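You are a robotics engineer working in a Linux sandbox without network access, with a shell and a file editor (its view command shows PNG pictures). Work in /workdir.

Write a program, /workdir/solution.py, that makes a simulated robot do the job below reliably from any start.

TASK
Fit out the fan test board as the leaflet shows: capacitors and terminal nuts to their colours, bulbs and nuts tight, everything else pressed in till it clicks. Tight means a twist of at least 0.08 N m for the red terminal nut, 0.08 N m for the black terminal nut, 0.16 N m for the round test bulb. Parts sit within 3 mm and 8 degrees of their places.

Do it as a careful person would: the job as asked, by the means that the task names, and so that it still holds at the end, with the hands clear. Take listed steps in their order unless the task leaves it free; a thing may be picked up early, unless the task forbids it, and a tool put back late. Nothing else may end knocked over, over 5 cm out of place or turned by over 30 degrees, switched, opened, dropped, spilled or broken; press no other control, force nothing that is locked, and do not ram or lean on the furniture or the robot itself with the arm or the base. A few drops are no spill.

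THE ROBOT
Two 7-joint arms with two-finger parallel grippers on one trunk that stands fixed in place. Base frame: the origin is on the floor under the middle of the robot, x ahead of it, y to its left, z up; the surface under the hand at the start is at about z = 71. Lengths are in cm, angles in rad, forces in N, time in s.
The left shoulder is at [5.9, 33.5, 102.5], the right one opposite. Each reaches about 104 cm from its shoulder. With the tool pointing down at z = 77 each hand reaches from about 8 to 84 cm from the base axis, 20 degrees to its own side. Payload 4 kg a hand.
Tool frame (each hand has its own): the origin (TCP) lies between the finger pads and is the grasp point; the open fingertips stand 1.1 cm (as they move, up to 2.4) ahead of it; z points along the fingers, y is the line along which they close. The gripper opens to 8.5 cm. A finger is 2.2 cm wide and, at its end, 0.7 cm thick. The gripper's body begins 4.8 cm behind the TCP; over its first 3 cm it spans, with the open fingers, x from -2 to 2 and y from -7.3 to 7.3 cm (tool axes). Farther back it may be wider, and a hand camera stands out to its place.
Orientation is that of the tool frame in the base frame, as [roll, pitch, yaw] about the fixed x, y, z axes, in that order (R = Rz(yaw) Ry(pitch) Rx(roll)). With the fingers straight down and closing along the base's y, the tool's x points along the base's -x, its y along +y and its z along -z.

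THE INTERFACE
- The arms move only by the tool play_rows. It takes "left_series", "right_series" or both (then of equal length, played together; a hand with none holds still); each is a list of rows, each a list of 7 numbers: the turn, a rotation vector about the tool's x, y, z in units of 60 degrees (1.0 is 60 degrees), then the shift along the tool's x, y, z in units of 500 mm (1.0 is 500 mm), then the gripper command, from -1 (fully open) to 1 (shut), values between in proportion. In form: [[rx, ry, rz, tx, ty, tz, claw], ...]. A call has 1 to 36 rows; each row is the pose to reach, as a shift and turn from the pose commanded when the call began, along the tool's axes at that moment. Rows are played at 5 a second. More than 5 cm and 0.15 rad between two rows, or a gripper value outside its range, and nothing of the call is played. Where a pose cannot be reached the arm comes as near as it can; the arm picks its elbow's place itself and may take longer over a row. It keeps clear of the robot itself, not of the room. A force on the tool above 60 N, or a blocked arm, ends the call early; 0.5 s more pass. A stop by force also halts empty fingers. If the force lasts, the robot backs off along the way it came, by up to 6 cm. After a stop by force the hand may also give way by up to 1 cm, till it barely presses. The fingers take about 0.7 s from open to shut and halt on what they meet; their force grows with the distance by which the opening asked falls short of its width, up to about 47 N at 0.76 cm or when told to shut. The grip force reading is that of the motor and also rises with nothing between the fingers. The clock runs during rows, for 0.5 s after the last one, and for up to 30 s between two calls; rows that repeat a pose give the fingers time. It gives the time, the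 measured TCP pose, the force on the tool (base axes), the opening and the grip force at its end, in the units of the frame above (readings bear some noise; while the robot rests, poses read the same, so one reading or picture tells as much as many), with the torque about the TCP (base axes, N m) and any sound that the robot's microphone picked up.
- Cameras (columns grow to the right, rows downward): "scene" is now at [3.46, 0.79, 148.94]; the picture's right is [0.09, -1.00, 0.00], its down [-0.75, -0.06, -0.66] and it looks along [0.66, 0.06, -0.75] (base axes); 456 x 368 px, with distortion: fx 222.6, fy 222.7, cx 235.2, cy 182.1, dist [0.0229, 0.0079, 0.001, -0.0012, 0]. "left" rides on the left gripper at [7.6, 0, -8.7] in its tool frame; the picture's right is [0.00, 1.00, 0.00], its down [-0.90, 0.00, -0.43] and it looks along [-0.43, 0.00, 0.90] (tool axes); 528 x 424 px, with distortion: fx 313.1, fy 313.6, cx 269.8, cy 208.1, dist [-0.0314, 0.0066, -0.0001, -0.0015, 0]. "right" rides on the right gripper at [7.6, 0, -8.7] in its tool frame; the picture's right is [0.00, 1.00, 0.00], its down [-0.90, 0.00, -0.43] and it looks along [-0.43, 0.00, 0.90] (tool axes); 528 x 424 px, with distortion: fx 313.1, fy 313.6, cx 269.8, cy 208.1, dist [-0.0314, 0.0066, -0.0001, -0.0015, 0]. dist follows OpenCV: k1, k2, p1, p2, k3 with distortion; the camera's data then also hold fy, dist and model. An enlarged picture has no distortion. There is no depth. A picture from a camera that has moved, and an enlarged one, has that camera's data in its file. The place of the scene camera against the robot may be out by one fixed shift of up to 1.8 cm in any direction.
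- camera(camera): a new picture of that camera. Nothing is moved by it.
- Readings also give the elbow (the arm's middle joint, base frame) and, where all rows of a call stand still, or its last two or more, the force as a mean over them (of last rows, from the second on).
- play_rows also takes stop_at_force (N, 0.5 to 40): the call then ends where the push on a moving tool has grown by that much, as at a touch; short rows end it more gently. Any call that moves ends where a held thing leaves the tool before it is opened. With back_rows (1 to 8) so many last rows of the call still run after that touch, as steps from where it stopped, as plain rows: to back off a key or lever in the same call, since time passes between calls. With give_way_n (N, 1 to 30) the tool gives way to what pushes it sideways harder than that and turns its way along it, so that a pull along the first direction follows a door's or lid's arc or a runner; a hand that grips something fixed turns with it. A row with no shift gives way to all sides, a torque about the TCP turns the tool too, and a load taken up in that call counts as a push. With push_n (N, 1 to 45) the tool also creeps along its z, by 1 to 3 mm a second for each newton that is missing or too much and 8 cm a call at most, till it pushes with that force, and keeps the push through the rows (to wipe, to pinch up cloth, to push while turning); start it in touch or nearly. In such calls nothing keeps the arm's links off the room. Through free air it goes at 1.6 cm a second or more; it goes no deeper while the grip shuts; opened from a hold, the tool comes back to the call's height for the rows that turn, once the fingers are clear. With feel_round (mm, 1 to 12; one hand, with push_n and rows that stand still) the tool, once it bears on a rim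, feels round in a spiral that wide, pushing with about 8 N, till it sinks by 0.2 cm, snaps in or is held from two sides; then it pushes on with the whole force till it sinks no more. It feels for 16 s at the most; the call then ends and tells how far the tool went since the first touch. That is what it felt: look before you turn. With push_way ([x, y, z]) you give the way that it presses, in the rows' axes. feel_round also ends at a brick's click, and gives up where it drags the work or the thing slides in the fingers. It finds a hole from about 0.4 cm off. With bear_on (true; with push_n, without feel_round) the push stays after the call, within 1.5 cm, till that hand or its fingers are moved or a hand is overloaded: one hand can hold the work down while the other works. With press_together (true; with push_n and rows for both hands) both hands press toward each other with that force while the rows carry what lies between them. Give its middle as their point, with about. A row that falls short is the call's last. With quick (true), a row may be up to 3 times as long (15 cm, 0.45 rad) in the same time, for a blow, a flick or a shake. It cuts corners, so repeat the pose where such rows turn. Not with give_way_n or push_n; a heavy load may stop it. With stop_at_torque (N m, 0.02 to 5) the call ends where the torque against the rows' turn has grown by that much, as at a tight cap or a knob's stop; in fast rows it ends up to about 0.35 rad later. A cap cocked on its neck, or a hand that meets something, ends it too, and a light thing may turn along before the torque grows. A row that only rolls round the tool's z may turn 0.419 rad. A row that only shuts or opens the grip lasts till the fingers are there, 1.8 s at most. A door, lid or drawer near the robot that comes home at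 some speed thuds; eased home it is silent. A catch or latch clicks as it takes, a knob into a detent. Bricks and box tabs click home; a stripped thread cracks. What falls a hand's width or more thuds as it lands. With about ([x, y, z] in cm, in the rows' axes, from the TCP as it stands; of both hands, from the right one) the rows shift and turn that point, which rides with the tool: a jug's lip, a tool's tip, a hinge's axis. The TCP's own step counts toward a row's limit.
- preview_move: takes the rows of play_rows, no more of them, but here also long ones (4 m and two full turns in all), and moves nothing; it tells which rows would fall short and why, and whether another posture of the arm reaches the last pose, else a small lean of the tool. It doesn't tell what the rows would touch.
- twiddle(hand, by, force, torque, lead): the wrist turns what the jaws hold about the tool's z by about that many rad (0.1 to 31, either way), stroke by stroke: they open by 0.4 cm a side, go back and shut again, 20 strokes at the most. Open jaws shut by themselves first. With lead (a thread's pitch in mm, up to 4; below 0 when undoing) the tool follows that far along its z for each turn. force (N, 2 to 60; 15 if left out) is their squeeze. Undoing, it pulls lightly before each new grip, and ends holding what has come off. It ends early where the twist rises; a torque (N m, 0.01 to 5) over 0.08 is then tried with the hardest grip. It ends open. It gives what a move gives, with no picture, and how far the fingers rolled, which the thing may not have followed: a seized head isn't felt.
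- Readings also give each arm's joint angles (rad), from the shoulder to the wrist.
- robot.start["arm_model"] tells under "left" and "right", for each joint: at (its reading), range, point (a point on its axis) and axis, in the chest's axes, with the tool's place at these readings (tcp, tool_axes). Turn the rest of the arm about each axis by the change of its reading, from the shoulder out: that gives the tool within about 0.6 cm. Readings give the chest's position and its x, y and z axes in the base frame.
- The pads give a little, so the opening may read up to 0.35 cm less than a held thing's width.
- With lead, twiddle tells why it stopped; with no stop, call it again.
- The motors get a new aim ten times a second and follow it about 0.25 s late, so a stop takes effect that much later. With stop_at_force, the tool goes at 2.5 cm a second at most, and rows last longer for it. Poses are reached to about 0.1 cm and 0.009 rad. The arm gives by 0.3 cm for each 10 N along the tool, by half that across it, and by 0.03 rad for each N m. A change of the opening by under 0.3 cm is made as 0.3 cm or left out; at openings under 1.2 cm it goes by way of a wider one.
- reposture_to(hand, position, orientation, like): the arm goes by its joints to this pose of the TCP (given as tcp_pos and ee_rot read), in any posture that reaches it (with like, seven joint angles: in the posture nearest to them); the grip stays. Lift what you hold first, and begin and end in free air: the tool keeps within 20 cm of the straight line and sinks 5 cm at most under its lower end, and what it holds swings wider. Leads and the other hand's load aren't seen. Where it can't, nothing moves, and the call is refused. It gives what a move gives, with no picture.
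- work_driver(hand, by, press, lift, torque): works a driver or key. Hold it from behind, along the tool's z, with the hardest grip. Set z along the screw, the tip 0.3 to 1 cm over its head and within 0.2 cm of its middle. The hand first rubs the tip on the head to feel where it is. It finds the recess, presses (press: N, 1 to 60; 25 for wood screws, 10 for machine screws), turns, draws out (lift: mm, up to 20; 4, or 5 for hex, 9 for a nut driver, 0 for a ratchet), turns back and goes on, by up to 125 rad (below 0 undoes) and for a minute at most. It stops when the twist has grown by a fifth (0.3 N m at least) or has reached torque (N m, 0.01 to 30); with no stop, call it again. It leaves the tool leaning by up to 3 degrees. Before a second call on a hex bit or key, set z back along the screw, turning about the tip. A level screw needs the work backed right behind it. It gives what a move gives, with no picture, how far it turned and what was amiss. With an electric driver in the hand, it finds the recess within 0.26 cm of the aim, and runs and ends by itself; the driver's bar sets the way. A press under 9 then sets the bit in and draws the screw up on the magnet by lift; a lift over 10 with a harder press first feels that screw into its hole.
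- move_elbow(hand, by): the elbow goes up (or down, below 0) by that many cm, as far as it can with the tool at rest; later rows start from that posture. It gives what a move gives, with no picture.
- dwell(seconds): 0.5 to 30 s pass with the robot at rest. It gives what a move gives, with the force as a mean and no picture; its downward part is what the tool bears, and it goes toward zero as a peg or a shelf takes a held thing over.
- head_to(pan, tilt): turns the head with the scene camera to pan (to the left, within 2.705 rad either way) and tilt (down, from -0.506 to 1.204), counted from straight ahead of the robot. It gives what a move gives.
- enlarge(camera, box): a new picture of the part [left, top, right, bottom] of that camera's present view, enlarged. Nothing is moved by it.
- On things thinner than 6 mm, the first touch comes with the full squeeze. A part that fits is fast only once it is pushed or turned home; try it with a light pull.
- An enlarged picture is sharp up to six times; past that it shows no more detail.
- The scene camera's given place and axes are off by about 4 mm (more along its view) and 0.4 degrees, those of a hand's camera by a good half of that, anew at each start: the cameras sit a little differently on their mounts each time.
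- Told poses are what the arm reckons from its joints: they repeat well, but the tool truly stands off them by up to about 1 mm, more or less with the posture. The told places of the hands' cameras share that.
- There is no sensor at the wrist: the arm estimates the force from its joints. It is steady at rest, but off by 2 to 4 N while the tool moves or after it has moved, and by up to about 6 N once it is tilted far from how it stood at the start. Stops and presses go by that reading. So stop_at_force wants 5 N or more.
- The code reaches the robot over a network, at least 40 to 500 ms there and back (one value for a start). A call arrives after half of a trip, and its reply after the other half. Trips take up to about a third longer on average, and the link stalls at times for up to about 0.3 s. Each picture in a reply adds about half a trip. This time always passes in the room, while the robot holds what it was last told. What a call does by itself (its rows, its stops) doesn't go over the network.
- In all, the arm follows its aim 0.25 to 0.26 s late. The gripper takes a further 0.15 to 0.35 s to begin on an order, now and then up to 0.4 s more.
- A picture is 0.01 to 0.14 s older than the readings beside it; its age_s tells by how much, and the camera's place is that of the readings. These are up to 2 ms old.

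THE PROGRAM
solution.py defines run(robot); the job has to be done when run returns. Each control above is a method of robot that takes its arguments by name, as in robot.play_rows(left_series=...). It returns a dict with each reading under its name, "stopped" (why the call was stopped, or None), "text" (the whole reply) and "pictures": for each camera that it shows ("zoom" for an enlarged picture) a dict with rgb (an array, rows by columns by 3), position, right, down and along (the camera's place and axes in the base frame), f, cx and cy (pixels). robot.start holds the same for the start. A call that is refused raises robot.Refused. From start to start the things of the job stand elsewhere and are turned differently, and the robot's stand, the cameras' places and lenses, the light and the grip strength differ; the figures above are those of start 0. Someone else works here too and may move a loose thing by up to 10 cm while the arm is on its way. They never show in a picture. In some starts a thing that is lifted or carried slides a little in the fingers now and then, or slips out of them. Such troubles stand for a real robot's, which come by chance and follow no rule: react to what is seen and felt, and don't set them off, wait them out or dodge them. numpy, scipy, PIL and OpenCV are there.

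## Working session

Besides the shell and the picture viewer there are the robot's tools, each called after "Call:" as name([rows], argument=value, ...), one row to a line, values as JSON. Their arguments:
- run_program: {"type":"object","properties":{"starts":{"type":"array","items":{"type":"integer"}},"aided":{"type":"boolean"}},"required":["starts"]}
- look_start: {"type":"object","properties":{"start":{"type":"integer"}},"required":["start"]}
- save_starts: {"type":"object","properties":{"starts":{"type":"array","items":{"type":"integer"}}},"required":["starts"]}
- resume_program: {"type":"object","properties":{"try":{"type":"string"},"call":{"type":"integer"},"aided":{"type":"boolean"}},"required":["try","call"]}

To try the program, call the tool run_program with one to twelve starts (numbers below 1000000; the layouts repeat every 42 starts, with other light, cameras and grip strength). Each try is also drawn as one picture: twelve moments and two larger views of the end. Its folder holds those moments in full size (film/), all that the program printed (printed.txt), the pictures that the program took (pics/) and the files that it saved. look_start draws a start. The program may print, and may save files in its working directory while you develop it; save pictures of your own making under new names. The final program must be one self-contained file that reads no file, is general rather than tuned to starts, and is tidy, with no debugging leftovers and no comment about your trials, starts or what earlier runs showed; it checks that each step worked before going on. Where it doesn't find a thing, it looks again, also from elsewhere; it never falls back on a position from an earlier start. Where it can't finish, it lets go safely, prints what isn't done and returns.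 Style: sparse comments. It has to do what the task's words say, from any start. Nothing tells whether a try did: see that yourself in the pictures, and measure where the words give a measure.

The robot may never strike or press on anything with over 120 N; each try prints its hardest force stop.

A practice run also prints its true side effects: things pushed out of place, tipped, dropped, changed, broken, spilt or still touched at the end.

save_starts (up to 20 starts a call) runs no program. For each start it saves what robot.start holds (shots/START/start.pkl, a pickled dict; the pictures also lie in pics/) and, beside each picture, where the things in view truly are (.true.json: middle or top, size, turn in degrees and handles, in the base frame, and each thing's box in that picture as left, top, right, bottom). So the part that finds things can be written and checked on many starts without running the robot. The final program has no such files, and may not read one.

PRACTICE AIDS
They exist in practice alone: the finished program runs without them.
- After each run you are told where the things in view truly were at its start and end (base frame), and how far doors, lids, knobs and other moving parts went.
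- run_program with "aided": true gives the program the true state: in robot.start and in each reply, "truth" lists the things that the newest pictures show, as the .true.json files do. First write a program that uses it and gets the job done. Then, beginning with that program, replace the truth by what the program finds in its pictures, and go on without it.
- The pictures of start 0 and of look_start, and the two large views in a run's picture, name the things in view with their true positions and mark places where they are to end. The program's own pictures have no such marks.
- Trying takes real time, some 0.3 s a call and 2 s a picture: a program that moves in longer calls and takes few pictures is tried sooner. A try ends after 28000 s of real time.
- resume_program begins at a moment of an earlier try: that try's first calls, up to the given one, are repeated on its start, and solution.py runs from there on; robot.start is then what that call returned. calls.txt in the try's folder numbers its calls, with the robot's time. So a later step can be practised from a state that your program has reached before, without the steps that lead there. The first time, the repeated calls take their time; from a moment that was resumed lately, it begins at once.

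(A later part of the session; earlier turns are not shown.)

```bash
cd /workdir; ls; ls dev; wc -l dev/*.py
```

```text
__pycache__
data
dev
pics
runs
shots
solution.py
start0
tmp
a_geom.py
b_models.py
c_vision.py
d_arm.py
ds.py
e_bench.py
f_plan.py
g_job.py
lg.sh
lib.py
measure.py
mini.py
mk.py
mk.sh
mont.py
off.py
ortho.py
z_debug.py
zm.py
   277 dev/a_geom.py
   170 dev/b_models.py
   307 dev/c_vision.py
   246 dev/d_arm.py
     7 dev/ds.py
   177 dev/e_bench.py
   461 dev/f_plan.py
   582 dev/g_job.py
    38 dev/lib.py
    84 dev/measure.py
    47 dev/mini.py
    15 dev/mk.py
    14 dev/mont.py
    18 dev/off.py
    13 dev/ortho.py
    68 dev/z_debug.py
    10 dev/zm.py
  2534 total
```

```bash
cd /workdir; cat dev/a_geom.py dev/b_models.py
```

```text
"""Fits out the fan test board: finds the parts with the hand cameras, turns them upright and seats them."""
import contextlib
import functools
import itertools

import cv2
import numpy as np
from scipy.spatial import ConvexHull
from scipy.spatial.transform import Rotation

DEG = np.pi / 180
EX, EY, EZ = np.eye(3)

# Log ratios red to green and green to blue, their spreads, and the range of brightness.
PALETTE = {"any": (0, 0, 99, 99, 0, 999), "white": (0.04, 0.04, 0.06, 0.08, 105, 999),
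           "cream": (0.1, 0.22, 0.08, 0.09, 70, 999), "black": (0.07, 0.04, 0.12, 0.15, 0, 95),
           "red": (1.15, 0.25, 0.33, 0.25, 0, 999), "yellow": (0.23, 1.2, 0.12, 0.33, 40, 999),
           "blue": (-0.42, -0.43, 0.22, 0.2, 0, 999), "green": (-0.52, 0.45, 0.22, 0.2, 0, 999),
           "brass": (0.25, 0.78, 0.13, 0.25, 0, 999), "steel": (0.06, 0.05, 0.13, 0.15, 45, 999),
           "brown": (0.5, 0.4, 0.12, 0.18, 0, 130), "plate": (-0.045, -0.04, 0.05, 0.05, 70, 210),
           "mat": (0.25, 0.37, 0.07, 0.1, 45, 180), "dark": (0.1, 0.12, 0.2, 0.3, 0, 85)}
COLOURS = list(PALETTE)


# ---------------------------------------------------------------- poses

def unit(v):
    v = np.asarray(v, float)
    return v / (np.linalg.norm(v, axis=-1, keepdims=True) + 1e-12)


def turn(v):
    return Rotation.from_rotvec(v).as_matrix()


def about(axis, a):
    return turn(np.multiply.outer(np.asarray(a, float), axis))


def yaws(step, span=360):
    return about(EZ, np.arange(0, span, step) * DEG)


def rotvec(R):
    return Rotation.from_matrix(R).as_rotvec()


def angle(a, b):
    return float(np.arccos(np.clip(unit(a) @ unit(b), -1, 1)))


def swing(a, b):
    """The shortest rotation that takes direction a to direction b."""
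    return turn(unit(np.cross(a, b)) * angle(a, b))


def pose(R=None, p=(0, 0, 0)):
    R = np.eye(3) if R is None else np.asarray(R)
    p = np.asarray(p, float)
    T = np.zeros(np.broadcast_shapes(R.shape[:-2], p.shape[:-1]) + (4, 4))
    T[..., :3, :3], T[..., :3, 3], T[..., 3, 3] = R, p, 1
    return T


def shift(x=0.0, y=0.0, z=0.0):
    return pose(None, (x, y, z))


def moved(T, d):
    return pose(T[:3, :3], T[:3, 3] + d)


def inv(T):
    Rt = np.swapaxes(T[..., :3, :3], -1, -2)
    return pose(Rt, -(Rt @ T[..., :3, 3:])[..., 0])


def apply(T, P):
    return P @ np.swapaxes(T[..., :3, :3], -1, -2) + (T[:3, 3] if T.ndim == 2 else T[..., None, :3, 3])


def frame(z, y):
    z = unit(z)
    y = unit(y - z * (z @ y))
    return np.stack([np.cross(y, z), y, z], 1)


def gap(A, B):
    return float(np.linalg.norm(A[:3, 3] - B[:3, 3])), float(np.linalg.norm(rotvec(A[:3, :3].T @ B[:3, :3])))


def between(A, B, t):
    return pose(A[:3, :3] @ turn(rotvec(A[:3, :3].T @ B[:3, :3]) * t), A[:3, 3] + (B[:3, 3] - A[:3, 3]) * t)


def spaced(length, step, least=1):
    n = max(least, int(round(length / step + 0.013)))
    return (np.arange(n) + 0.5) / n


# ---------------------------------------------------------------- shapes

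class Shape:
    """A rigid thing made of convex pieces, with the edges and the coloured skin that a camera sees of it."""

    def __init__(self, step=0.22):
        self.step = step
        self.hulls, self.corners, self.edge_rows, self.limb_rows, self.skin_rows = [], [], [], [], []
        self.globe = None

    def _hull(self, V):
        planes = ConvexHull(V).equations
        self.hulls.append(planes[np.unique(planes.round(4), axis=0, return_index=True)[1]])
        self.corners.append(np.asarray(V))

    def _edges(self, P, T, n1, n2, colour, radius=0.0, flat=False):
        rows = np.zeros((len(P), 15))
        for k, v in enumerate((P, T, n1, n2)):
            rows[:, 3 * k:3 * k + 3] = v
        rows[:, 12:] = radius, flat, COLOURS.index(colour)
        self.edge_rows.append(rows)

    def _skin(self, P, n, colour, weight=1):
        rows = np.zeros((len(P), 8))
        rows[:, :3], rows[:, 3:6], rows[:, 6:] = P, n, (COLOURS.index(colour), weight)
        self.skin_rows.append(rows)

    def line(self, a, b, n1, n2, colour, radius=0.0, flat=False):
        a, b = np.asarray(a, float), np.asarray(b, float)
        t = spaced(np.linalg.norm(b - a), self.step)[:, None]
        self._edges(a + (b - a) * t, unit(b - a), n1, n2, colour, radius, flat)

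    def block(self, size, centre, colour, radius=0.0, R=np.eye(3), edges=True):
        half, centre = np.array(size) / 2, np.asarray(centre, float)
        signs = np.array(list(itertools.product((-1, 1), repeat=3)))
        bevels = np.eye(3) if radius else [0]
        self._hull(centre + np.concatenate([signs * (half - radius + radius * b) for b in bevels]) @ R.T)
        if not edges:
            return self
        core = R * (half - radius)
        for i, j, k in ((0, 1, 2), (1, 2, 0), (2, 0, 1)):
            for a, b in itertools.product((-1, 1), repeat=2):
                mid = centre + a * core[:, j] + b * core[:, k]
                self.line(mid - core[:, i], mid + core[:, i], a * R[:, j], b * R[:, k], colour, radius)
            u, v = (2 * spaced(size[m], 2.2 * self.step) - 1 for m in (j, k))
            patch = np.array([s * core[:, j] + t * core[:, k] for s in u for t in v])
            for a in (-1, 1):
                self._skin(centre + a * half[i] * R[:, i] + patch, a * R[:, i], colour)
        return self

    def _round(self, r, step):
        phi = 2 * np.pi * spaced(2 * np.pi * r, step, 8)
        return np.stack([np.cos(phi), np.sin(phi), 0 * phi], 1)

    def lathe(self, profile, colour, at=(0, 0), hull=True, bare=()):
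        """A solid of revolution; the profile lists (radius, height) from the bottom up."""
        at = np.array([*at, 0.0])
        pts = np.array([(0, profile[0][1]), *profile, (0, profile[-1][1])], float)
        d = np.diff(pts, axis=0)
        normals = unit(np.stack([d[:, 1], -d[:, 0]], 1))
        if hull:
            self._hull(np.concatenate([at + self._round(1, 0.39) * r + z * EZ for r, z in profile]))
        for k, (nr, nz) in enumerate(normals):
            length = np.linalg.norm(d[k])
            if k and pts[k, 0] > 0.1 and normals[k - 1] @ normals[k] < 0.9:
                e = self._round(pts[k, 0], self.step)
                self._edges(at + e * pts[k, 0] + pts[k, 1] * EZ, np.cross(EZ, e),
                            e * normals[k - 1, 0] + EZ * normals[k - 1, 1], e * nr + EZ * nz, colour)
            if length < 0.05:
                continue
            if nr > 0.05:
                for r, z in pts[k] + d[k] * spaced(length, self.step)[:, None]:
                    self.limb_rows += [[*at[:2], r, z, nr, nz, side, COLOURS.index(colour)] for side in (-1, 1)]
            if k not in bare and length > 0.25:
                for r, z in pts[k] + d[k] * spaced(length, 2.2 * self.step)[:, None]:
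                    e = self._round(r, 2.2 * self.step)
                    self._skin(at + e * r + z * EZ, e * nr + EZ * nz, colour)
        return self

    def ball(self, r, z, colour):
        k = np.arange(160) + 0.5
        up, phi = 1 - k / 80, k * np.pi * (3 - 5 ** 0.5)
        n = np.stack([np.sqrt(1 - up ** 2) * np.cos(phi), np.sqrt(1 - up ** 2) * np.sin(phi), up], 1)
        self._hull(n * r + z * EZ)
        self._skin(n * r + z * EZ, n, colour)
        self.globe = (r, z * EZ, COLOURS.index(colour))
        return self

    def disc(self, r, z, colour, at=(0, 0), up=1, weight=0, rim=True):
        """A round patch or the mouth of a hole on a level face; weight is how much its colour counts."""
        e, at = self._round(r, self.step), np.array([*at, z])
        if rim:
            self._edges(at + e * r, np.cross(up * EZ, e), up * EZ, up * EZ, colour, flat=True)
        if weight:
            self._skin(at + self._round(r / 2, self.step) * r / 2, up * EZ, colour, weight)
        return self

    def window(self, size, centre, colour, corner=0.0, grain=0.0):
        """A rectangular patch or the mouth of a slot on a level face; grain spaces its skin."""
        half = np.array([*size, 0.0]) / 2
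        for out in (EX, EY, -EX, -EY):
            mid, along = centre + half * out, (half - corner) * np.cross(EZ, out)
            self.line(mid - along, mid + along, EZ, EZ, colour, flat=True)
        if grain:
            patch = itertools.product(2 * spaced(size[0], grain) - 1, 2 * spaced(size[1], grain) - 1, [0])
            self._skin(centre + half * np.array(list(patch)), EZ, colour)
        return self

    def finish(self):
        def outside(P):
            return ~np.any([(P @ h[:, :3].T + h[:, 3]).max(1) < -0.01 for h in self.hulls], 0)

        def stack(rows, n):
            return np.vstack([np.zeros((0, n))] + [np.atleast_2d(r) for r in rows])

        e, s = stack(self.edge_rows, 15), stack(self.skin_rows, 8)
        self.edges = e[outside(e[:, :3] + unit(e[:, 6:9] + e[:, 9:12]) * (e[:, 12:13] + 0.05))]
        self.skin = s[outside(s[:, :3] + s[:, 3:6] * 0.05)]
        self.limbs = stack(self.limb_rows, 8)
        self.points = np.concatenate(self.corners)
        self.low, self.high = self.points.min(0), self.points.max(0)
        self.middle = (self.low + self.high) / 2
        self.reach = np.linalg.norm(self.points - self.middle, axis=1).max()
        self.centres = np.array([V.mean(0) for V in self.corners])
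        self.radii = np.array([np.linalg.norm(V - V.mean(0), axis=1).max() for V in self.corners])
        return self

    def hides(self, P, eye, margin=0.03):
        """Which points lie behind or inside the shape, seen from eye; a negative margin grows the shape."""
        hidden, ray, to = np.zeros(len(P), bool), eye - P, eye - self.centres
        near = (to ** 2).sum(1) - (unit(ray) @ to.T) ** 2 < (self.radii + abs(margin)) ** 2
        for k in np.nonzero(near.any(0))[0]:
            h, i = self.hulls[k], near[:, k]
            d, v = P[i] @ h[:, :3].T + h[:, 3] + margin, ray[i] @ h[:, :3].T
            t = -d / np.where(np.abs(v) < 1e-9, 1e-9, v)
            hidden[i] |= np.where(v < 0, t, 0).max(1).clip(0) < np.where(v >= 0, t, 1).min(1).clip(None, 1)
        return hidden

    def distance(self, P):
        return np.min([(P @ h[:, :3].T + h[:, 3]).max(-1) for h in self.hulls], 0)

    def contour(self, eye, every=1):
        """Per eye: edge points, their outward normals across the view, their role and their colour.

        The role is 0 for unseen, 1 for a crease, 2 for a mark and 3 for the outline."""
        eye = eye[..., None, :]
        e, m = self.edges[::every], self.limbs[(np.arange(len(self.limbs)) // 2) % every == 0]
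        ray = unit(eye - e[:, :3])
        s1, s2 = (ray * e[:, 6:9]).sum(-1), (ray * e[:, 9:12]).sum(-1)
        rim = (s1 > 0) != (s2 > 0)
        role = np.where(rim, 3, np.where(np.minimum(s1, s2) > 0.12, 1 + e[:, 13], 0))
        out = unit(np.where(rim, np.abs(s2), 1)[..., None] * e[:, 6:9]
                   + np.where(rim, np.abs(s1), 1)[..., None] * e[:, 9:12])
        across = np.cross(e[:, 3:6], ray)
        role = np.where((across ** 2).sum(-1) > 0.08, role, 0)
        across = unit(across) * np.where(((across * out).sum(-1) < 0) & (e[:, 13] == 0), -1, 1)[..., None]
        d = eye[..., :2] - m[:, :2]
        rho = np.linalg.norm(d, axis=-1) + 1e-9
        c = (m[:, 2] - m[:, 5] / m[:, 4] * (eye[..., 2] - m[:, 3])) / rho
        phi = np.arctan2(d[..., 1], d[..., 0]) + m[:, 6] * np.arccos(c.clip(-1, 1))
        cos, sin = np.cos(phi), np.sin(phi)
        limb = np.stack([m[:, 0] + m[:, 2] * cos, m[:, 1] + m[:, 2] * sin, m[:, 3] + 0 * cos], -1)
        normal = np.stack([m[:, 4] * cos, m[:, 4] * sin, m[:, 5] + 0 * cos], -1)
        found = [(e[:, :3] + out * e[:, 12:13], across, role, e[:, 14]),
                 (limb, normal, np.where(np.abs(c) < 0.995, 3, 0), m[:, 7])]
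        if self.globe:
            r, centre, colour = self.globe
            ray, ring = unit(eye - centre), self._round(r, self.step * every)
            side = unit(np.cross(ray, [0.013, 0.007, 1]))
            s = r / np.linalg.norm(eye - centre, axis=-1, keepdims=True)
            normal = (ring[:, :1] * side + ring[:, 1:2] * np.cross(ray, side)) * np.sqrt(1 - s * s) + ray * s
            limb = centre + r * normal
            found.append((limb, normal, np.where(normal[..., 2] > -0.75, 3, 0), np.full(len(ring), colour)))
        P, M, role, colour = zip(*found)
        return (np.concatenate(P, -2), np.concatenate(M, -2),
                np.concatenate(role, -1).astype(int), np.concatenate(colour).astype(int))



# ---------------------------------------------------------------- the things of the job

ROW = 7.2
BAYS = -0.4 - 4.3 * np.arange(4)
FUSE_BAYS = 4.6 + 4.2 * np.arange(3)
TERMINALS = {"red": -9.2, "black": -13.5}
SOCKETS = (5.5, 12.2)
RING_COLOURS = ("white", "yellow", "blue", "green")
TABLE_HEIGHT, BOARD_HEIGHT, MAT_HEIGHT = 71.0, 4.5, 0.8


def board_shape():
    """Origin in the middle of the plate's top, x away from the robot."""
    s = Shape(0.3).block((22, 32, BOARD_HEIGHT), (0, 0, -BOARD_HEIGHT / 2), "any", edges=False)
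    s.window((22, 32), (0, 0, 0), "plate", 0.6, 2.0).window((4.02, 4.42), (0, 11.2, 0), "brown", 0.1, 1.2)
    s.disc(0.6, 0.01, "any", (0, 5)).disc(0.9, 0.01, "any", (0, 5))
    for y, colour in zip(BAYS, RING_COLOURS):
        s.window((4.02, 2.22), (0, y, 0), "brown", 0.1, 1.1)
        s.lathe([(1.5, 0), (1.5, 1.4)], colour, (ROW, y), bare=(0, 2)).disc(1.22, 1.4, "any", (ROW, y))
    for y, x in itertools.product(BAYS[:2], (-0.95, 0.95)):
        s.disc(0.19, 0.01, "any", (x - ROW, y)).disc(0.41, 0.01, "brass", (x - ROW, y))
    for colour, y in TERMINALS.items():
        s.lathe([(1.1, 0), (1.1, 0.5)], colour, (-ROW, y)).lathe([(0.3, 0.5), (0.3, 1.8)], "brass", (-ROW, y))
    for y in FUSE_BAYS:
        s.block((5.2, 2.4, 1.4), (-ROW, y, 0.7), "any", edges=False)
        s.window((5.2, 2.4), (-ROW, y, 1.4), "white", 0.4, 1.2)
    for y in SOCKETS:
        s.lathe([(2.7, 0), (2.7, 0.4)], "white", (ROW, y)).lathe([(1.9, 0.4), (1.9, 2.95)], "white", (ROW, y), bare=(2,))
        s.disc(1.47, 2.95, "any", (ROW, y))
    return s.finish()


def rocker_shape():
    s = Shape().block((4.0, 2.2, 2.6), (0, 0, 1.3), "white", 0.06)
    for k in (-1, 1):
        s.block((1.9, 1.6, 0.6), (0.6 * k, 0, 2.68), "white", R=turn(-0.13 * k * EY))
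    return s.finish()


def regulator_shape():
    s = Shape().block((4.0, 4.4, 2.6), (0, 0, 1.3), "cream", 0.06)
    return s.lathe([(0.3, 2.6), (0.3, 3.8)], "steel").finish()


def knob_shape():
    s = Shape(0.18).lathe([(1.3, 0), (1.24, 1.6), (1.04, 1.8)], "black", bare=(3,))
    return s.disc(0.79, 1.8, "white", weight=3).finish()


def lens_shape():
    s = Shape(0.14).lathe([(0.5, 0), (0.6, 0.1), (0.6, 1.0)], "black")
    return s.lathe([(0.85, 1.0), (0.85, 2.0), (0.62, 2.45), (0.1, 2.6)], "red").finish()


def capacitor_shape(colour):
    s = Shape().lathe([(1.2, 0), (1.2, 4.4), (1.0, 4.6)], colour, bare=(0, 3))
    return s.disc(0.98, 4.6, "dark", weight=8).disc(0.98, 0, colour, up=-1, weight=8, rim=False).finish()


def fuse_shape():
    s = Shape(0.2).block((4.6, 2.0, 1.4), (0, 0, 0.7), "white", 0.3).block((3.4, 1.2, 1.6), (0, 0, 1.6), "white", 0.3)
    for x in (-1.4, 1.4):
        s.block((0.8, 0.12, 1.3), (x, 0, -0.45), "brass")
    return s.finish()


def link_shape():
    s = Shape(0.18).block((3.2, 1.4, 2.2), (0, 0, 1.1), "black", 0.25)
    for x in (-0.95, 0.95):
        s.lathe([(0.08, -1.3), (0.19, -1.1), (0.19, 0.1)], "brass", (x, 0))
    return s.finish()


def nut_shape(colour):
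    s = Shape(0.18).lathe([(1.22, 0), (1.22, 1.6)], colour)
    return s.disc(0.39, 1.6, "any").disc(0.39, 0, "any", up=-1).finish()


def bulb_shape():
    s = Shape(0.3).lathe([(0.6, 0), (1.3, 0.5), (1.3, 2.3)], "steel").lathe([(1.3, 2.3), (1.65, 4.0)], "white")
    return s.ball(2.25, 5.35, "white").finish()


MAT_SIZE = (27.0, 25.5)
HOLDERS = {"lens": [(-7.5, -7.5)], "fuse": [(0.5, -8), (0.5, 0), (0.5, 8)], "link": [(-8, 3.5), (-8, 9.5)],
           "bulb": [(9.5, -5), (9.5, 5)]}


def mat_shape(side):
    """Origin in the middle of the top; the holders stand on it."""
    s = Shape(0.4).block((*MAT_SIZE, MAT_HEIGHT), (0, 0, -MAT_HEIGHT / 2), "any", edges=False)
    s.window(MAT_SIZE, (0, 0, 0), "mat", 0.3, 2.5)
    if side == "right":
        return s.block((2.6, 2.6, 1.05), (*HOLDERS["lens"][0], 0.525), "brown", 0.1).finish()
    for (x, y), (dx, length) in itertools.product(HOLDERS["fuse"], ((-2.12, 0.4), (0, 1.6), (2.12, 0.4))):
        s.block((length, 1.6, 1.3), (x + dx, y, 0.65), "brown", 0.08)
    for at in HOLDERS["link"]:
        s.block((3.4, 1.6, 1.3), (*at, 0.65), "brown", 0.1)
    for at in HOLDERS["bulb"]:
        s.lathe([(1.97, 0), (1.97, 2.0)], "brown", at, bare=(0, 2))
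    return s.finish()


def fingertip(opening):
    """How far the fingertips stand ahead of the TCP."""
    return 1.08 + 0.95 * (np.sqrt(5.715 ** 2 - (opening / 2 - 0.49) ** 2) - 4.3)


def hand_boxes(opening):
    """The gripper as boxes (size, centre, axes) in the tool frame, the fingers first."""
    def bar(a, b, width, thickness):
        a, b = np.array([0, *a]), np.array([0, *b])
        return (width, thickness, np.linalg.norm(b - a) + 0.6 * thickness), (a + b) / 2, frame(b - a, np.cross(b - a, EX))

    h, t, crank, level = opening / 2, fingertip(opening), (8.5 - opening) / 8.5 * 0.8 - 0.12, np.eye(3)
    boxes = []
    for s in (-1, 1):
        heel, knee = (s * (h + 2.57), t - 5.1), (s * (3.06 + 3.17 * np.cos(crank)), 3.17 * np.sin(crank) - 8.36)
        boxes += [((2.2, 0.75, 3.75), (0, s * (h + 0.375), t - 1.875), level),
                  ((1.4, 0.6, 3.95), (0, s * (h + 1.0), t - 2.325), level),
                  bar((s * (h + 0.9), t - 4.2), heel, 2.7, 1.5), bar((s * (h + 0.8), t - 4.5), (s * 1.32, -7.76), 3.9, 1.2),
                  bar(heel, knee, 2.7, 1.4), bar(knee, (s * 3.06, -8.36), 2.0, 1.4)]
    boxes += [((4.0, 7.5, 4), (0, 0, -8.6), level), ((7.2, 7.2, 5), (0, 0, -11.4), level),
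              ((8.4, 8.4, 16), (0, 0, -22), level), ((2.6, 2.6, 2.6), (8.2, 0, -9.9), turn(-0.445 * EY)),
              ((4.6, 1.2, 1.0), (5.4, 0, -11.6), turn(-0.5 * EY)), ((4.4, 9.2, 2.6), (6, 0, -15.4), level),
              ((2.2, 3.6, 3.8), (-4.9, 0, -10), level)]
    return [tuple(np.array(v, float) for v in box) for box in boxes]


@functools.lru_cache(None)
def hand_shape(opening):
    s = Shape()
    for size, centre, R in hand_boxes(opening)[:13]:
        s.block(size, centre, "any", R=R, edges=False)
    return s.finish()


UPRIGHT, ON_SIDE, ON_END, UPSIDE_DOWN = np.eye(3), turn(90 * DEG * EX), turn(90 * DEG * EY), turn(180 * DEG * EX)


class Kind:
    """A sort of part, with the ways it may lie: the usual ones and those after a fall."""

    def __init__(self, name, shape, colour, is_round, usual, fallen, in_holder=None):
        self.name, self.shape, self.colour, self.round = name, shape, COLOURS.index(colour), is_round
        self.family = name.split()[-1]
        self.usual, self.rests, self.in_holder = usual, usual + fallen, in_holder
        self.twins = pose(yaws(15 if is_round else 180))
        inside = np.stack(np.meshgrid(*[np.arange(a + 0.1, b, 0.25) for a, b in zip(shape.low, shape.high)]), -1)
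        self.core = inside[shape.distance(inside) < -0.2]

    def differ(self, A, B):
        """The shift and the turn between two poses, leaving out what makes no difference to the part."""
        turned = angle(A[:3, 2], B[:3, 2]) if self.round else min(gap(A @ S, B)[1] for S in self.twins)
        return np.linalg.norm(apply(A, self.shape.middle) - apply(B, self.shape.middle)), turned


KINDS = {k.name: k for k in [
    Kind("rocker", rocker_shape(), "white", False, [UPRIGHT, ON_SIDE], [ON_END, UPSIDE_DOWN]),
    Kind("regulator", regulator_shape(), "cream", False, [UPRIGHT], [ON_SIDE, ON_END, turn(148 * DEG * EX)]),
    Kind("knob", knob_shape(), "black", True, [UPRIGHT], [ON_SIDE, UPSIDE_DOWN]),
    Kind("lens", lens_shape(), "red", True, [ON_SIDE], [UPRIGHT], 0.05),
    *[Kind(c + " capacitor", capacitor_shape(c), c, True, [ON_SIDE, UPRIGHT], [UPSIDE_DOWN]) for c in RING_COLOURS],
    Kind("fuse", fuse_shape(), "white", False, [ON_SIDE], [ON_END, UPSIDE_DOWN, turn(48 * DEG * EX)], 1.3),
    Kind("link", link_shape(), "black", False, [ON_SIDE], [ON_END, UPSIDE_DOWN], 1.3),
    *[Kind(c + " nut", nut_shape(c), c, True, [UPRIGHT], [ON_SIDE]) for c in ("red", "black")],
    Kind("bulb", bulb_shape(), "white", True, [turn(79 * DEG * EX)], [], 0.1)]}
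BOARD, MATS = board_shape(), {side: mat_shape(side) for side in ("right", "left")}
```

```bash
cd /workdir; cat dev/c_vision.py
```

```text
# ---------------------------------------------------------------- vision

def colour_table():
    r, g, b = np.meshgrid(*[np.arange(4.0, 256, 8) + 10] * 3, indexing="ij")
    rg, gb, light = np.log(r / g).ravel(), np.log(g / b).ravel(), np.log((r + g + b) / 3).ravel()
    grain = 3 / np.exp(light) + 0.11 * ((np.maximum(r, g).ravel() - 238) / 16).clip(0, 1)
    table = []
    for u, v, su, sv, dark, bright in PALETTE.values():
        far = ((rg - u) / np.hypot(su, grain)) ** 2 + ((gb - v) / np.hypot(sv, grain)) ** 2
        beyond = np.maximum(np.log(dark + 10) - light, light - np.log(bright + 10)).clip(0) / 0.15
        table.append(1 / (1 + (far / 2.5) ** 2 + beyond ** 2))
    return np.array(table, np.float32)


LIKE = colour_table()
DEBUG = []  #D


def colour_index(rgb):
    k = np.minimum(rgb, 255).astype(np.int32) >> 3
    return (k[..., 0] << 10) + (k[..., 1] << 5) + k[..., 2]


class View:
    """An undistorted picture with its camera's pose and what stood before the lens."""

    def __init__(self, picture, T=None, balance=(1, 1, 1), blinds=()):
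        self.f, self.centre = picture["f"], np.array([picture["cx"], picture["cy"]])
        self.T = told_pose(picture) if T is None else T
        self.blinds = list(blinds)
        rgb = picture["rgb"]
        if "dist" in picture:
            told, wanted = (np.c_[np.diag([self.f, fy, 1])[:, :2], [*self.centre, 1]] for fy in (picture["fy"], self.f))
            rgb = cv2.undistort(rgb, told, np.array(picture["dist"]), None, wanted)
        self.rgb = cv2.GaussianBlur(rgb.astype(np.float32) * np.float32(balance), (0, 0), 0.7)
        self.size = np.array(rgb.shape[1::-1])

    @property
    def eye(self):
        return self.T[:3, 3]

    def project(self, P):
        c = (P - self.eye) @ self.T[:3, :3]
        return c[..., :2] / np.maximum(c[..., 2:], 0.1) * self.f + self.centre

    def shows(self, uv, border=5):
        return ((uv > border) & (uv < self.size - border)).all(-1)

    def sample(self, uv):
        grid = np.float32(uv.reshape(len(uv), -1, 2))
        return cv2.remap(self.rgb, grid, None, cv2.INTER_LINEAR, borderMode=cv2.BORDER_REPLICATE).reshape(
            *uv.shape[:-1], 3)

    def colours(self, P):
        return self.sample(self.project(P)) if len(P) else np.zeros((0, 3))

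    def likeness(self, P, colour):
        return LIKE[colour, colour_index(self.colours(P))]

    def clear(self, P, others, margin=-0.08):
        """Which points are in the picture and hidden by none of the other things."""
        seen = self.shows(self.project(P))
        for shape, T in [*self.blinds, *others]:
            back = inv(T)
            seen[seen] = ~shape.hides(apply(back, P[seen]), apply(back, self.eye), margin)
        return seen


def told_pose(picture):
    return pose(turn(rotvec(np.stack([picture[k] for k in ("right", "down", "along")], 1))), picture["position"])


def in_line(shape, T, view, others):
    """Those of the other things that stand near the line of sight."""
    to = apply(T, shape.middle) - view.eye
    return [(s, U) for s, U in others if U is not T
            and np.linalg.norm(np.cross(apply(U, s.middle) - view.eye, unit(to))) < s.reach + shape.reach]


def open_edges(shape, T, view, others, every):
    """Caps the edges' roles: at 0 where they are hidden, at a crease where a white part lies behind its own outline."""
    eye = apply(inv(T), view.eye)
    P, M, role, colour = shape.contour(eye, every)
    seen = role > 0
    lifted = P[seen] + M[seen] * 0.04 * (role[seen] == 3)[:, None] + unit(eye - P[seen]) * 0.15
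    seen[seen] = ~shape.hides(lifted, eye) & view.clear(apply(T, lifted), others)
    inner = seen & (role == 3) & (colour == COLOURS.index("white")) & (shape.reach < 5)
    inner[inner] = shape.hides(2 * (P + 0.15 * M)[inner] - eye, eye)
    return 3 * seen - 2 * inner


def find_edges(view, X, M, role, colour, span):
    """For each model edge point, how far out along its normal the picture's edge lies, and how sure that is."""
    pixel = np.linalg.norm(X - view.eye, axis=1).mean() / view.f
    n = int(np.clip(span / pixel, 3, 12))
    step = max(pixel, span / n)
    s = np.arange(-n - 3, n + 4) * step
    uv = view.project(X)
    across = (view.project(X + 0.01 * M) - uv) * 100
    along = unit(across[:, ::-1] * [1, -1]) * 1.5 * step / pixel
    line = uv[:, None] + across[:, None] * s[:, None]
    profile = view.sample(line[:, None] + along[:, None, None] * np.array([-1, 0, 1])[:, None, None]).mean(1)
    rise = np.linalg.norm(profile[:, 2:] - profile[:, :-2], axis=-1)
    a, b, c = rise[:, 1:-3], rise[:, 2:-2], rise[:, 3:-1]
    like = LIKE[colour[:, None], colour_index(profile)]
    inner, outer = np.maximum(like[:, :-6], like[:, 1:-5]), np.minimum(like[:, 6:], like[:, 5:-1])
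    tint = (0.15 + 0.85 * inner) * np.where(role[:, None] == 1, 0.15 + 0.85 * outer,
                                            1 - 0.5 * outer * (colour[:, None] > 0))
    contrast = b / (profile[:, 3:-3].mean(-1) + 30)
    worth = ((b >= c) & (b > a)) * tint * ((contrast - 0.03) / 0.15).clip(0, 1)
    k = (worth * contrast ** 0.3 * np.exp(-0.5 * (s[3:-3] / (0.7 * span + 0.5 * pixel)) ** 2)).argmax(1)
    i = np.arange(len(X))
    offset = s[3:-3][k] + step * (0.5 * (a - c)[i, k] / np.minimum((a - 2 * b + c)[i, k], -1e-6)).clip(-1, 1)
    return offset, worth[i, k] * view.shows(line[i, k + 3]), pixel


def belief(shift_by, turn_by, axes=np.eye(3)):
    """The information matrix of a pose known to within these shifts and turns about the given axes."""
    info = np.zeros((6, 6))
    for k, spread in ((0, shift_by), (3, turn_by)):
        info[k:k + 3, k:k + 3] = axes / (np.ones(3) * spread) ** 2 @ axes.T
    return info


def fit(shape, T, views, spans, info, others=(), every=1, play=0.04, mount=None):
    """Moves the shape onto the pictures' edges. With mount, the cameras' common error is solved for too."""
    first, nudges = T, np.zeros((len(views), 2))
    others = [in_line(shape, T, v, others) for v in views]
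    size, drift = 12 + 2 * len(views), np.zeros(6)
    for n, span in enumerate(spans):
        if n % 3 == 0:
            seen = [open_edges(shape, T, v, o, every) for v, o in zip(views, others)]
        centre, rows = apply(T, shape.middle), [np.zeros((0, size + 3))]
        for k, view in enumerate(views):
            U = moved(T, view.T[:3, :2] @ nudges[k])
            P, M, role, colour = shape.contour(apply(inv(U), view.eye), every)
            role = np.minimum(role, seen[k])
            use = role > 0
            if use.sum() < 3:
                continue
            X, M, axes = apply(U, P[use]), M[use] @ T[:3, :3].T, view.T[:3, :3]
            offset, worth, pixel = find_edges(view, X, M, role[use], colour[use], span)
            row = np.zeros((len(X), size + 3))
            row[:, :3], row[:, 3:6] = M, np.cross(X - centre, M)
            row[:, 6:9], row[:, 9:12] = -M @ axes, -np.cross(X - view.eye, M) @ axes
            row[:, 12 + 2 * k:14 + 2 * k] = M @ axes[:, :2]
            row[:, -3], row[:, -1] = offset, 0.3 * span + 0.5 * pixel
            row[:, -2] = worth * np.where(role[use] == 1, 0.3, 1) * every / (pixel + 0.04 + 0.3 * span) ** 2
            rows.append(row)
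        rows = np.vstack(rows)
        J, (offset, worth, scale) = rows[:, :size], rows[:, size:].T
        prior = np.diag(np.r_[np.zeros(6), np.full(6, 1e12 if mount is None else 0), np.full(size - 12, play ** -2)])
        prior[:6, :6] = info
        prior[6:12, 6:12] += 0 if mount is None else mount
        pull = -prior @ np.r_[centre - apply(first, shape.middle), rotvec(T[:3, :3] @ first[:3, :3].T), drift,
                              nudges.ravel()]
        d, weight = np.zeros(size), worth
        for _ in range(4):
            d = np.linalg.solve(J.T @ (J * weight[:, None]) + prior, J.T @ (weight * offset) + pull)
            weight = worth / (1 + ((offset - J @ d) / scale) ** 2) ** 2
        T = pose(turn(d[3:6]), centre + d[:3]) @ moved(T, -centre)
        nudges += d[12:].reshape(-1, 2)
        if mount is not None:
            drift += d[6:12]
            for view in views:
                view.T = view.T @ pose(turn(d[9:12]), d[6:9])
    return T


def evidence(shape, T, views, others=(), colour=None, crease=0.15):
    """How well the pictures bear out the shape at this pose, from 0 to 1, and how much edge it explains."""
    edge, skin, spill = np.zeros((3, 2)) + [0, 2]
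    for view in views:
        near, eye = in_line(shape, T, view, others), apply(inv(T), view.eye)
        P, M, role, hue = shape.contour(eye)
        role = np.minimum(role, open_edges(shape, T, view, near, 1))
        if np.count_nonzero(role) < 3:
            continue
        P, M, role, hue = (a[role > 0] for a in (P, M, role, hue))
        X, M = apply(T, P), M @ T[:3, :3].T
        offset, worth, pixel = find_edges(view, X, M, role, hue, 0.12)
        weight = np.where(role == 1, crease, 1)
        edge += weight @ (worth ** 0.5 * np.exp(-(offset / (0.07 + 0.6 * pixel)) ** 2)), weight.sum()
        beside = (X + M * (0.15 + 2 * pixel))[(role == 3) & (hue == colour)]
        beside = beside[view.clear(beside, near)]
        spill += view.likeness(beside, colour).sum(), len(beside)
        P, hue = shape.skin[:, :3], shape.skin[:, 6].astype(int)
        facing = (unit(eye - P) * shape.skin[:, 3:6]).sum(1)
        use = (facing > 0.15) & ~shape.hides(P + unit(eye - P) * 0.1, eye) & view.clear(apply(T, P), near)
        weight = (facing * shape.skin[:, 7])[use]
        skin += weight @ view.likeness(apply(T, P[use]), hue[use]), weight.sum()
    DEBUG[:] = edge[0] / edge[1], skin[0] / skin[1], spill[0] / spill[1], edge[1]  #D
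    return edge[0] / (edge[1] + 3) * skin[0] / skin[1] * (1 - 0.3 * spill[0] / spill[1]), edge[0]


def judge(shape, T, views, others=(), colour=None):
    return evidence(shape, T, views, others, colour)[0]


class Cues:
    """Maps of a picture for the search: one for each colour and one for each direction of edge."""

    PAD, BINS = 70, 8

    def __init__(self, view, slack):
        self.view = view
        layers = [LIKE[k, colour_index(view.rgb)] for k in range(len(COLOURS))]
        gx, gy = (cv2.Sobel(view.rgb, cv2.CV_32F, *d, scale=0.25) for d in ((1, 0), (0, 1)))
        xx, xy, yy = (gx * gx).sum(2), (gx * gy).sum(2), (gy * gy).sum(2)
        strength = ((np.sqrt(xx + yy) / (view.rgb.mean(2) + 30) - 0.04) / 0.25).clip(0, 1)
        heading = 0.5 * np.arctan2(2 * xy, xx - yy)
        for k in range(self.BINS):
            layers.append(strength * np.cos(heading - np.float32(k * np.pi / self.BINS)) ** 8)
        free = np.ones(view.rgb.shape[:2], np.uint8)
        for shape, T in view.blinds:
            for corners in shape.corners:
                if (apply(inv(view.T) @ T, corners)[:, 2] > 1).all():
                    cv2.fillConvexPoly(free, cv2.convexHull(np.int32(view.project(apply(T, corners)))), 0)
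        self.free = np.pad(cv2.erode(free, np.ones((5, 5), np.uint8)), self.PAD) > 0
        self.maps = np.stack([np.where(self.free, np.pad(cv2.GaussianBlur(m, (0, 0), slack), self.PAD) * 255, 70)
                              .astype(np.uint8) for m in layers])

    def cells(self, P):
        uv = np.rint(self.view.project(P)).astype(int).clip(-self.PAD, self.view.size + self.PAD - 1) + self.PAD
        return uv[..., 1] * self.free.shape[1] + uv[..., 0]

    def probes(self, shape, R, centre, colour, every):
        """For the shape at centre in each turn R: cells to read, and their weights as edge, skin and surroundings."""
        view = self.view
        eye = (view.eye - centre) @ R + shape.middle
        P, M, role, hue = shape.contour(eye, every)
        skin = shape.skin[::(every + 1) // 2]
        facing = (unit(eye[:, None] - skin[:, :3]) * skin[:, 3:6]).sum(-1).clip(0) * (skin[:, 6] > 0) * skin[:, 7]
        X, beside, on = (centre + (Q - shape.middle) @ R.transpose(0, 2, 1) for Q in (P, P + 0.45 * M, skin[:, :3]))
        d = view.project(beside) - view.project(X)
        heading = np.rint(np.arctan2(d[..., 1], d[..., 0]) / np.pi * self.BINS).astype(int) % self.BINS
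        for Q, layer, weight in ((X, len(COLOURS) + heading, np.array([0, 0.2, 1, 1])[role]),
                                 (on, skin[:, 6].astype(int), facing), (beside, colour, (role == 3) * (hue == colour))):
            weight = np.float32(weight * view.shows(view.project(Q)))
            keep = np.argsort(-weight, 1)[:, :max(1, (weight > 0).sum(1).max())]
            yield (np.take_along_axis(a, keep, 1) for a in (self.cells(Q) + layer * self.free.size, weight))


def scan(shape, colour, R, centres, cues, every, gate=0.0):
    """Scores of the shape for each place of its middle and each turn."""
    scores = np.zeros((len(centres), len(R)), np.float32)
    cells = np.array([c.cells(centres) for c in cues], int)
    seen = np.array([c.free.take(k) for c, k in zip(cues, cells)])
    like = np.array([c.maps[colour].take(k) for c, k in zip(cues, cells)]) / 255
    likely = np.nonzero((like * seen).sum(0) > gate * np.maximum(seen.sum(0), min(2, len(cues))) - 1e-9)[0]
    tiles = (centres[likely, :2] // 6) @ [1, 1000]
    for tile in np.unique(tiles):
        i = likely[tiles == tile]
        middle, sums = centres[i].mean(0), np.zeros((2, 3, len(i), len(R)), np.float32)
        for c, cell, counts in zip(cues, cells[:, i], seen[:, i] | (gate == 0)):
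            if counts.any():
                for n, (probe, weight) in enumerate(c.probes(shape, R, middle, colour, every)):
                    found = c.maps.take((cell[counts] - c.cells(middle))[:, None, None] + probe, mode="clip")
                    sums[0, n, counts] += np.einsum("nkp,kp->nk", found, weight) / 255
                    sums[1, n, counts] += weight.sum(1)
        edge, skin, spill = sums[0] / (sums[1] + 3)
        scores[i] = edge * skin * (1 - 0.5 * spill)
    return scores


def grid(centre, radius, step):
    steps = np.arange(-radius, radius + 1e-6, step)
    return np.stack(np.meshgrid(steps, steps, 0), -1).reshape(-1, 3) + centre


def locate(shape, colour, T, views, radius, swivel, others=()):
    """Seeks a large level thing within radius and swivel of the pose T; gives its score and its pose."""
    colour, R = COLOURS.index(colour), about(EZ, np.arange(-swivel, swivel + 1, 3) * DEG) @ T[:3, :3]
    centres = grid(apply(T, shape.middle), radius, 0.8)
    scores = scan(shape, colour, R, centres, [Cues(v, 2.0) for v in views], 5)
    found = []
    for _ in range(3):
        n, k = np.unravel_index(scores.argmax(), scores.shape)
        scores[np.linalg.norm(centres - centres[n], axis=1) < 2] = 0
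        U = fit(shape, pose(R[k], centres[n] - R[k] @ shape.middle), views, (1.2, 1, 0.7, 0.5, 0.3, 0.2),
                belief((3, 3, 0.05), (0.001, 0.001, 0.1)), others, 2, 0.15)
        found.append((judge(shape, U, views, others, colour), U))
    return max(found, key=lambda f: f[0])


def guesses(kind, places, cues, most):
    """The likeliest poses of a part. Places lists how it may rest, how that leans, and on which ground points."""
    shape, found = kind.shape, []
    for rest, lean, ground in places:
        on_axis = abs(rest[2, 2]) > 0.99
        R = lean @ yaws(360 if on_axis and kind.round else 12, 180 if on_axis else 360) @ rest
        centres = ground + lean[:, 2] * ((shape.middle - shape.points) @ rest[2]).max()
        scores = scan(shape, kind.colour, R, centres, cues, 3, 0.3)
        alike = np.einsum("aij,bij->ab", R, R) > 1 + 2 * np.cos(40 * DEG)
        for _ in range(most):
            if scores.max(initial=0) < 0.03:
                break
            n, k = np.unravel_index(scores.argmax(), scores.shape)
            found.append((scores[n, k], pose(R[k], centres[n] - R[k] @ shape.middle)))
            scores[np.linalg.norm(centres - centres[n], axis=1) < 1.5] *= ~alike[k]
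    best = []
    for _, T in sorted(found, key=lambda f: -f[0]):
        if len(best) < most and all(np.any(np.greater(kind.differ(T, U), (0.7, 0.2))) for U in best):
            best.append(T)
    return best
```

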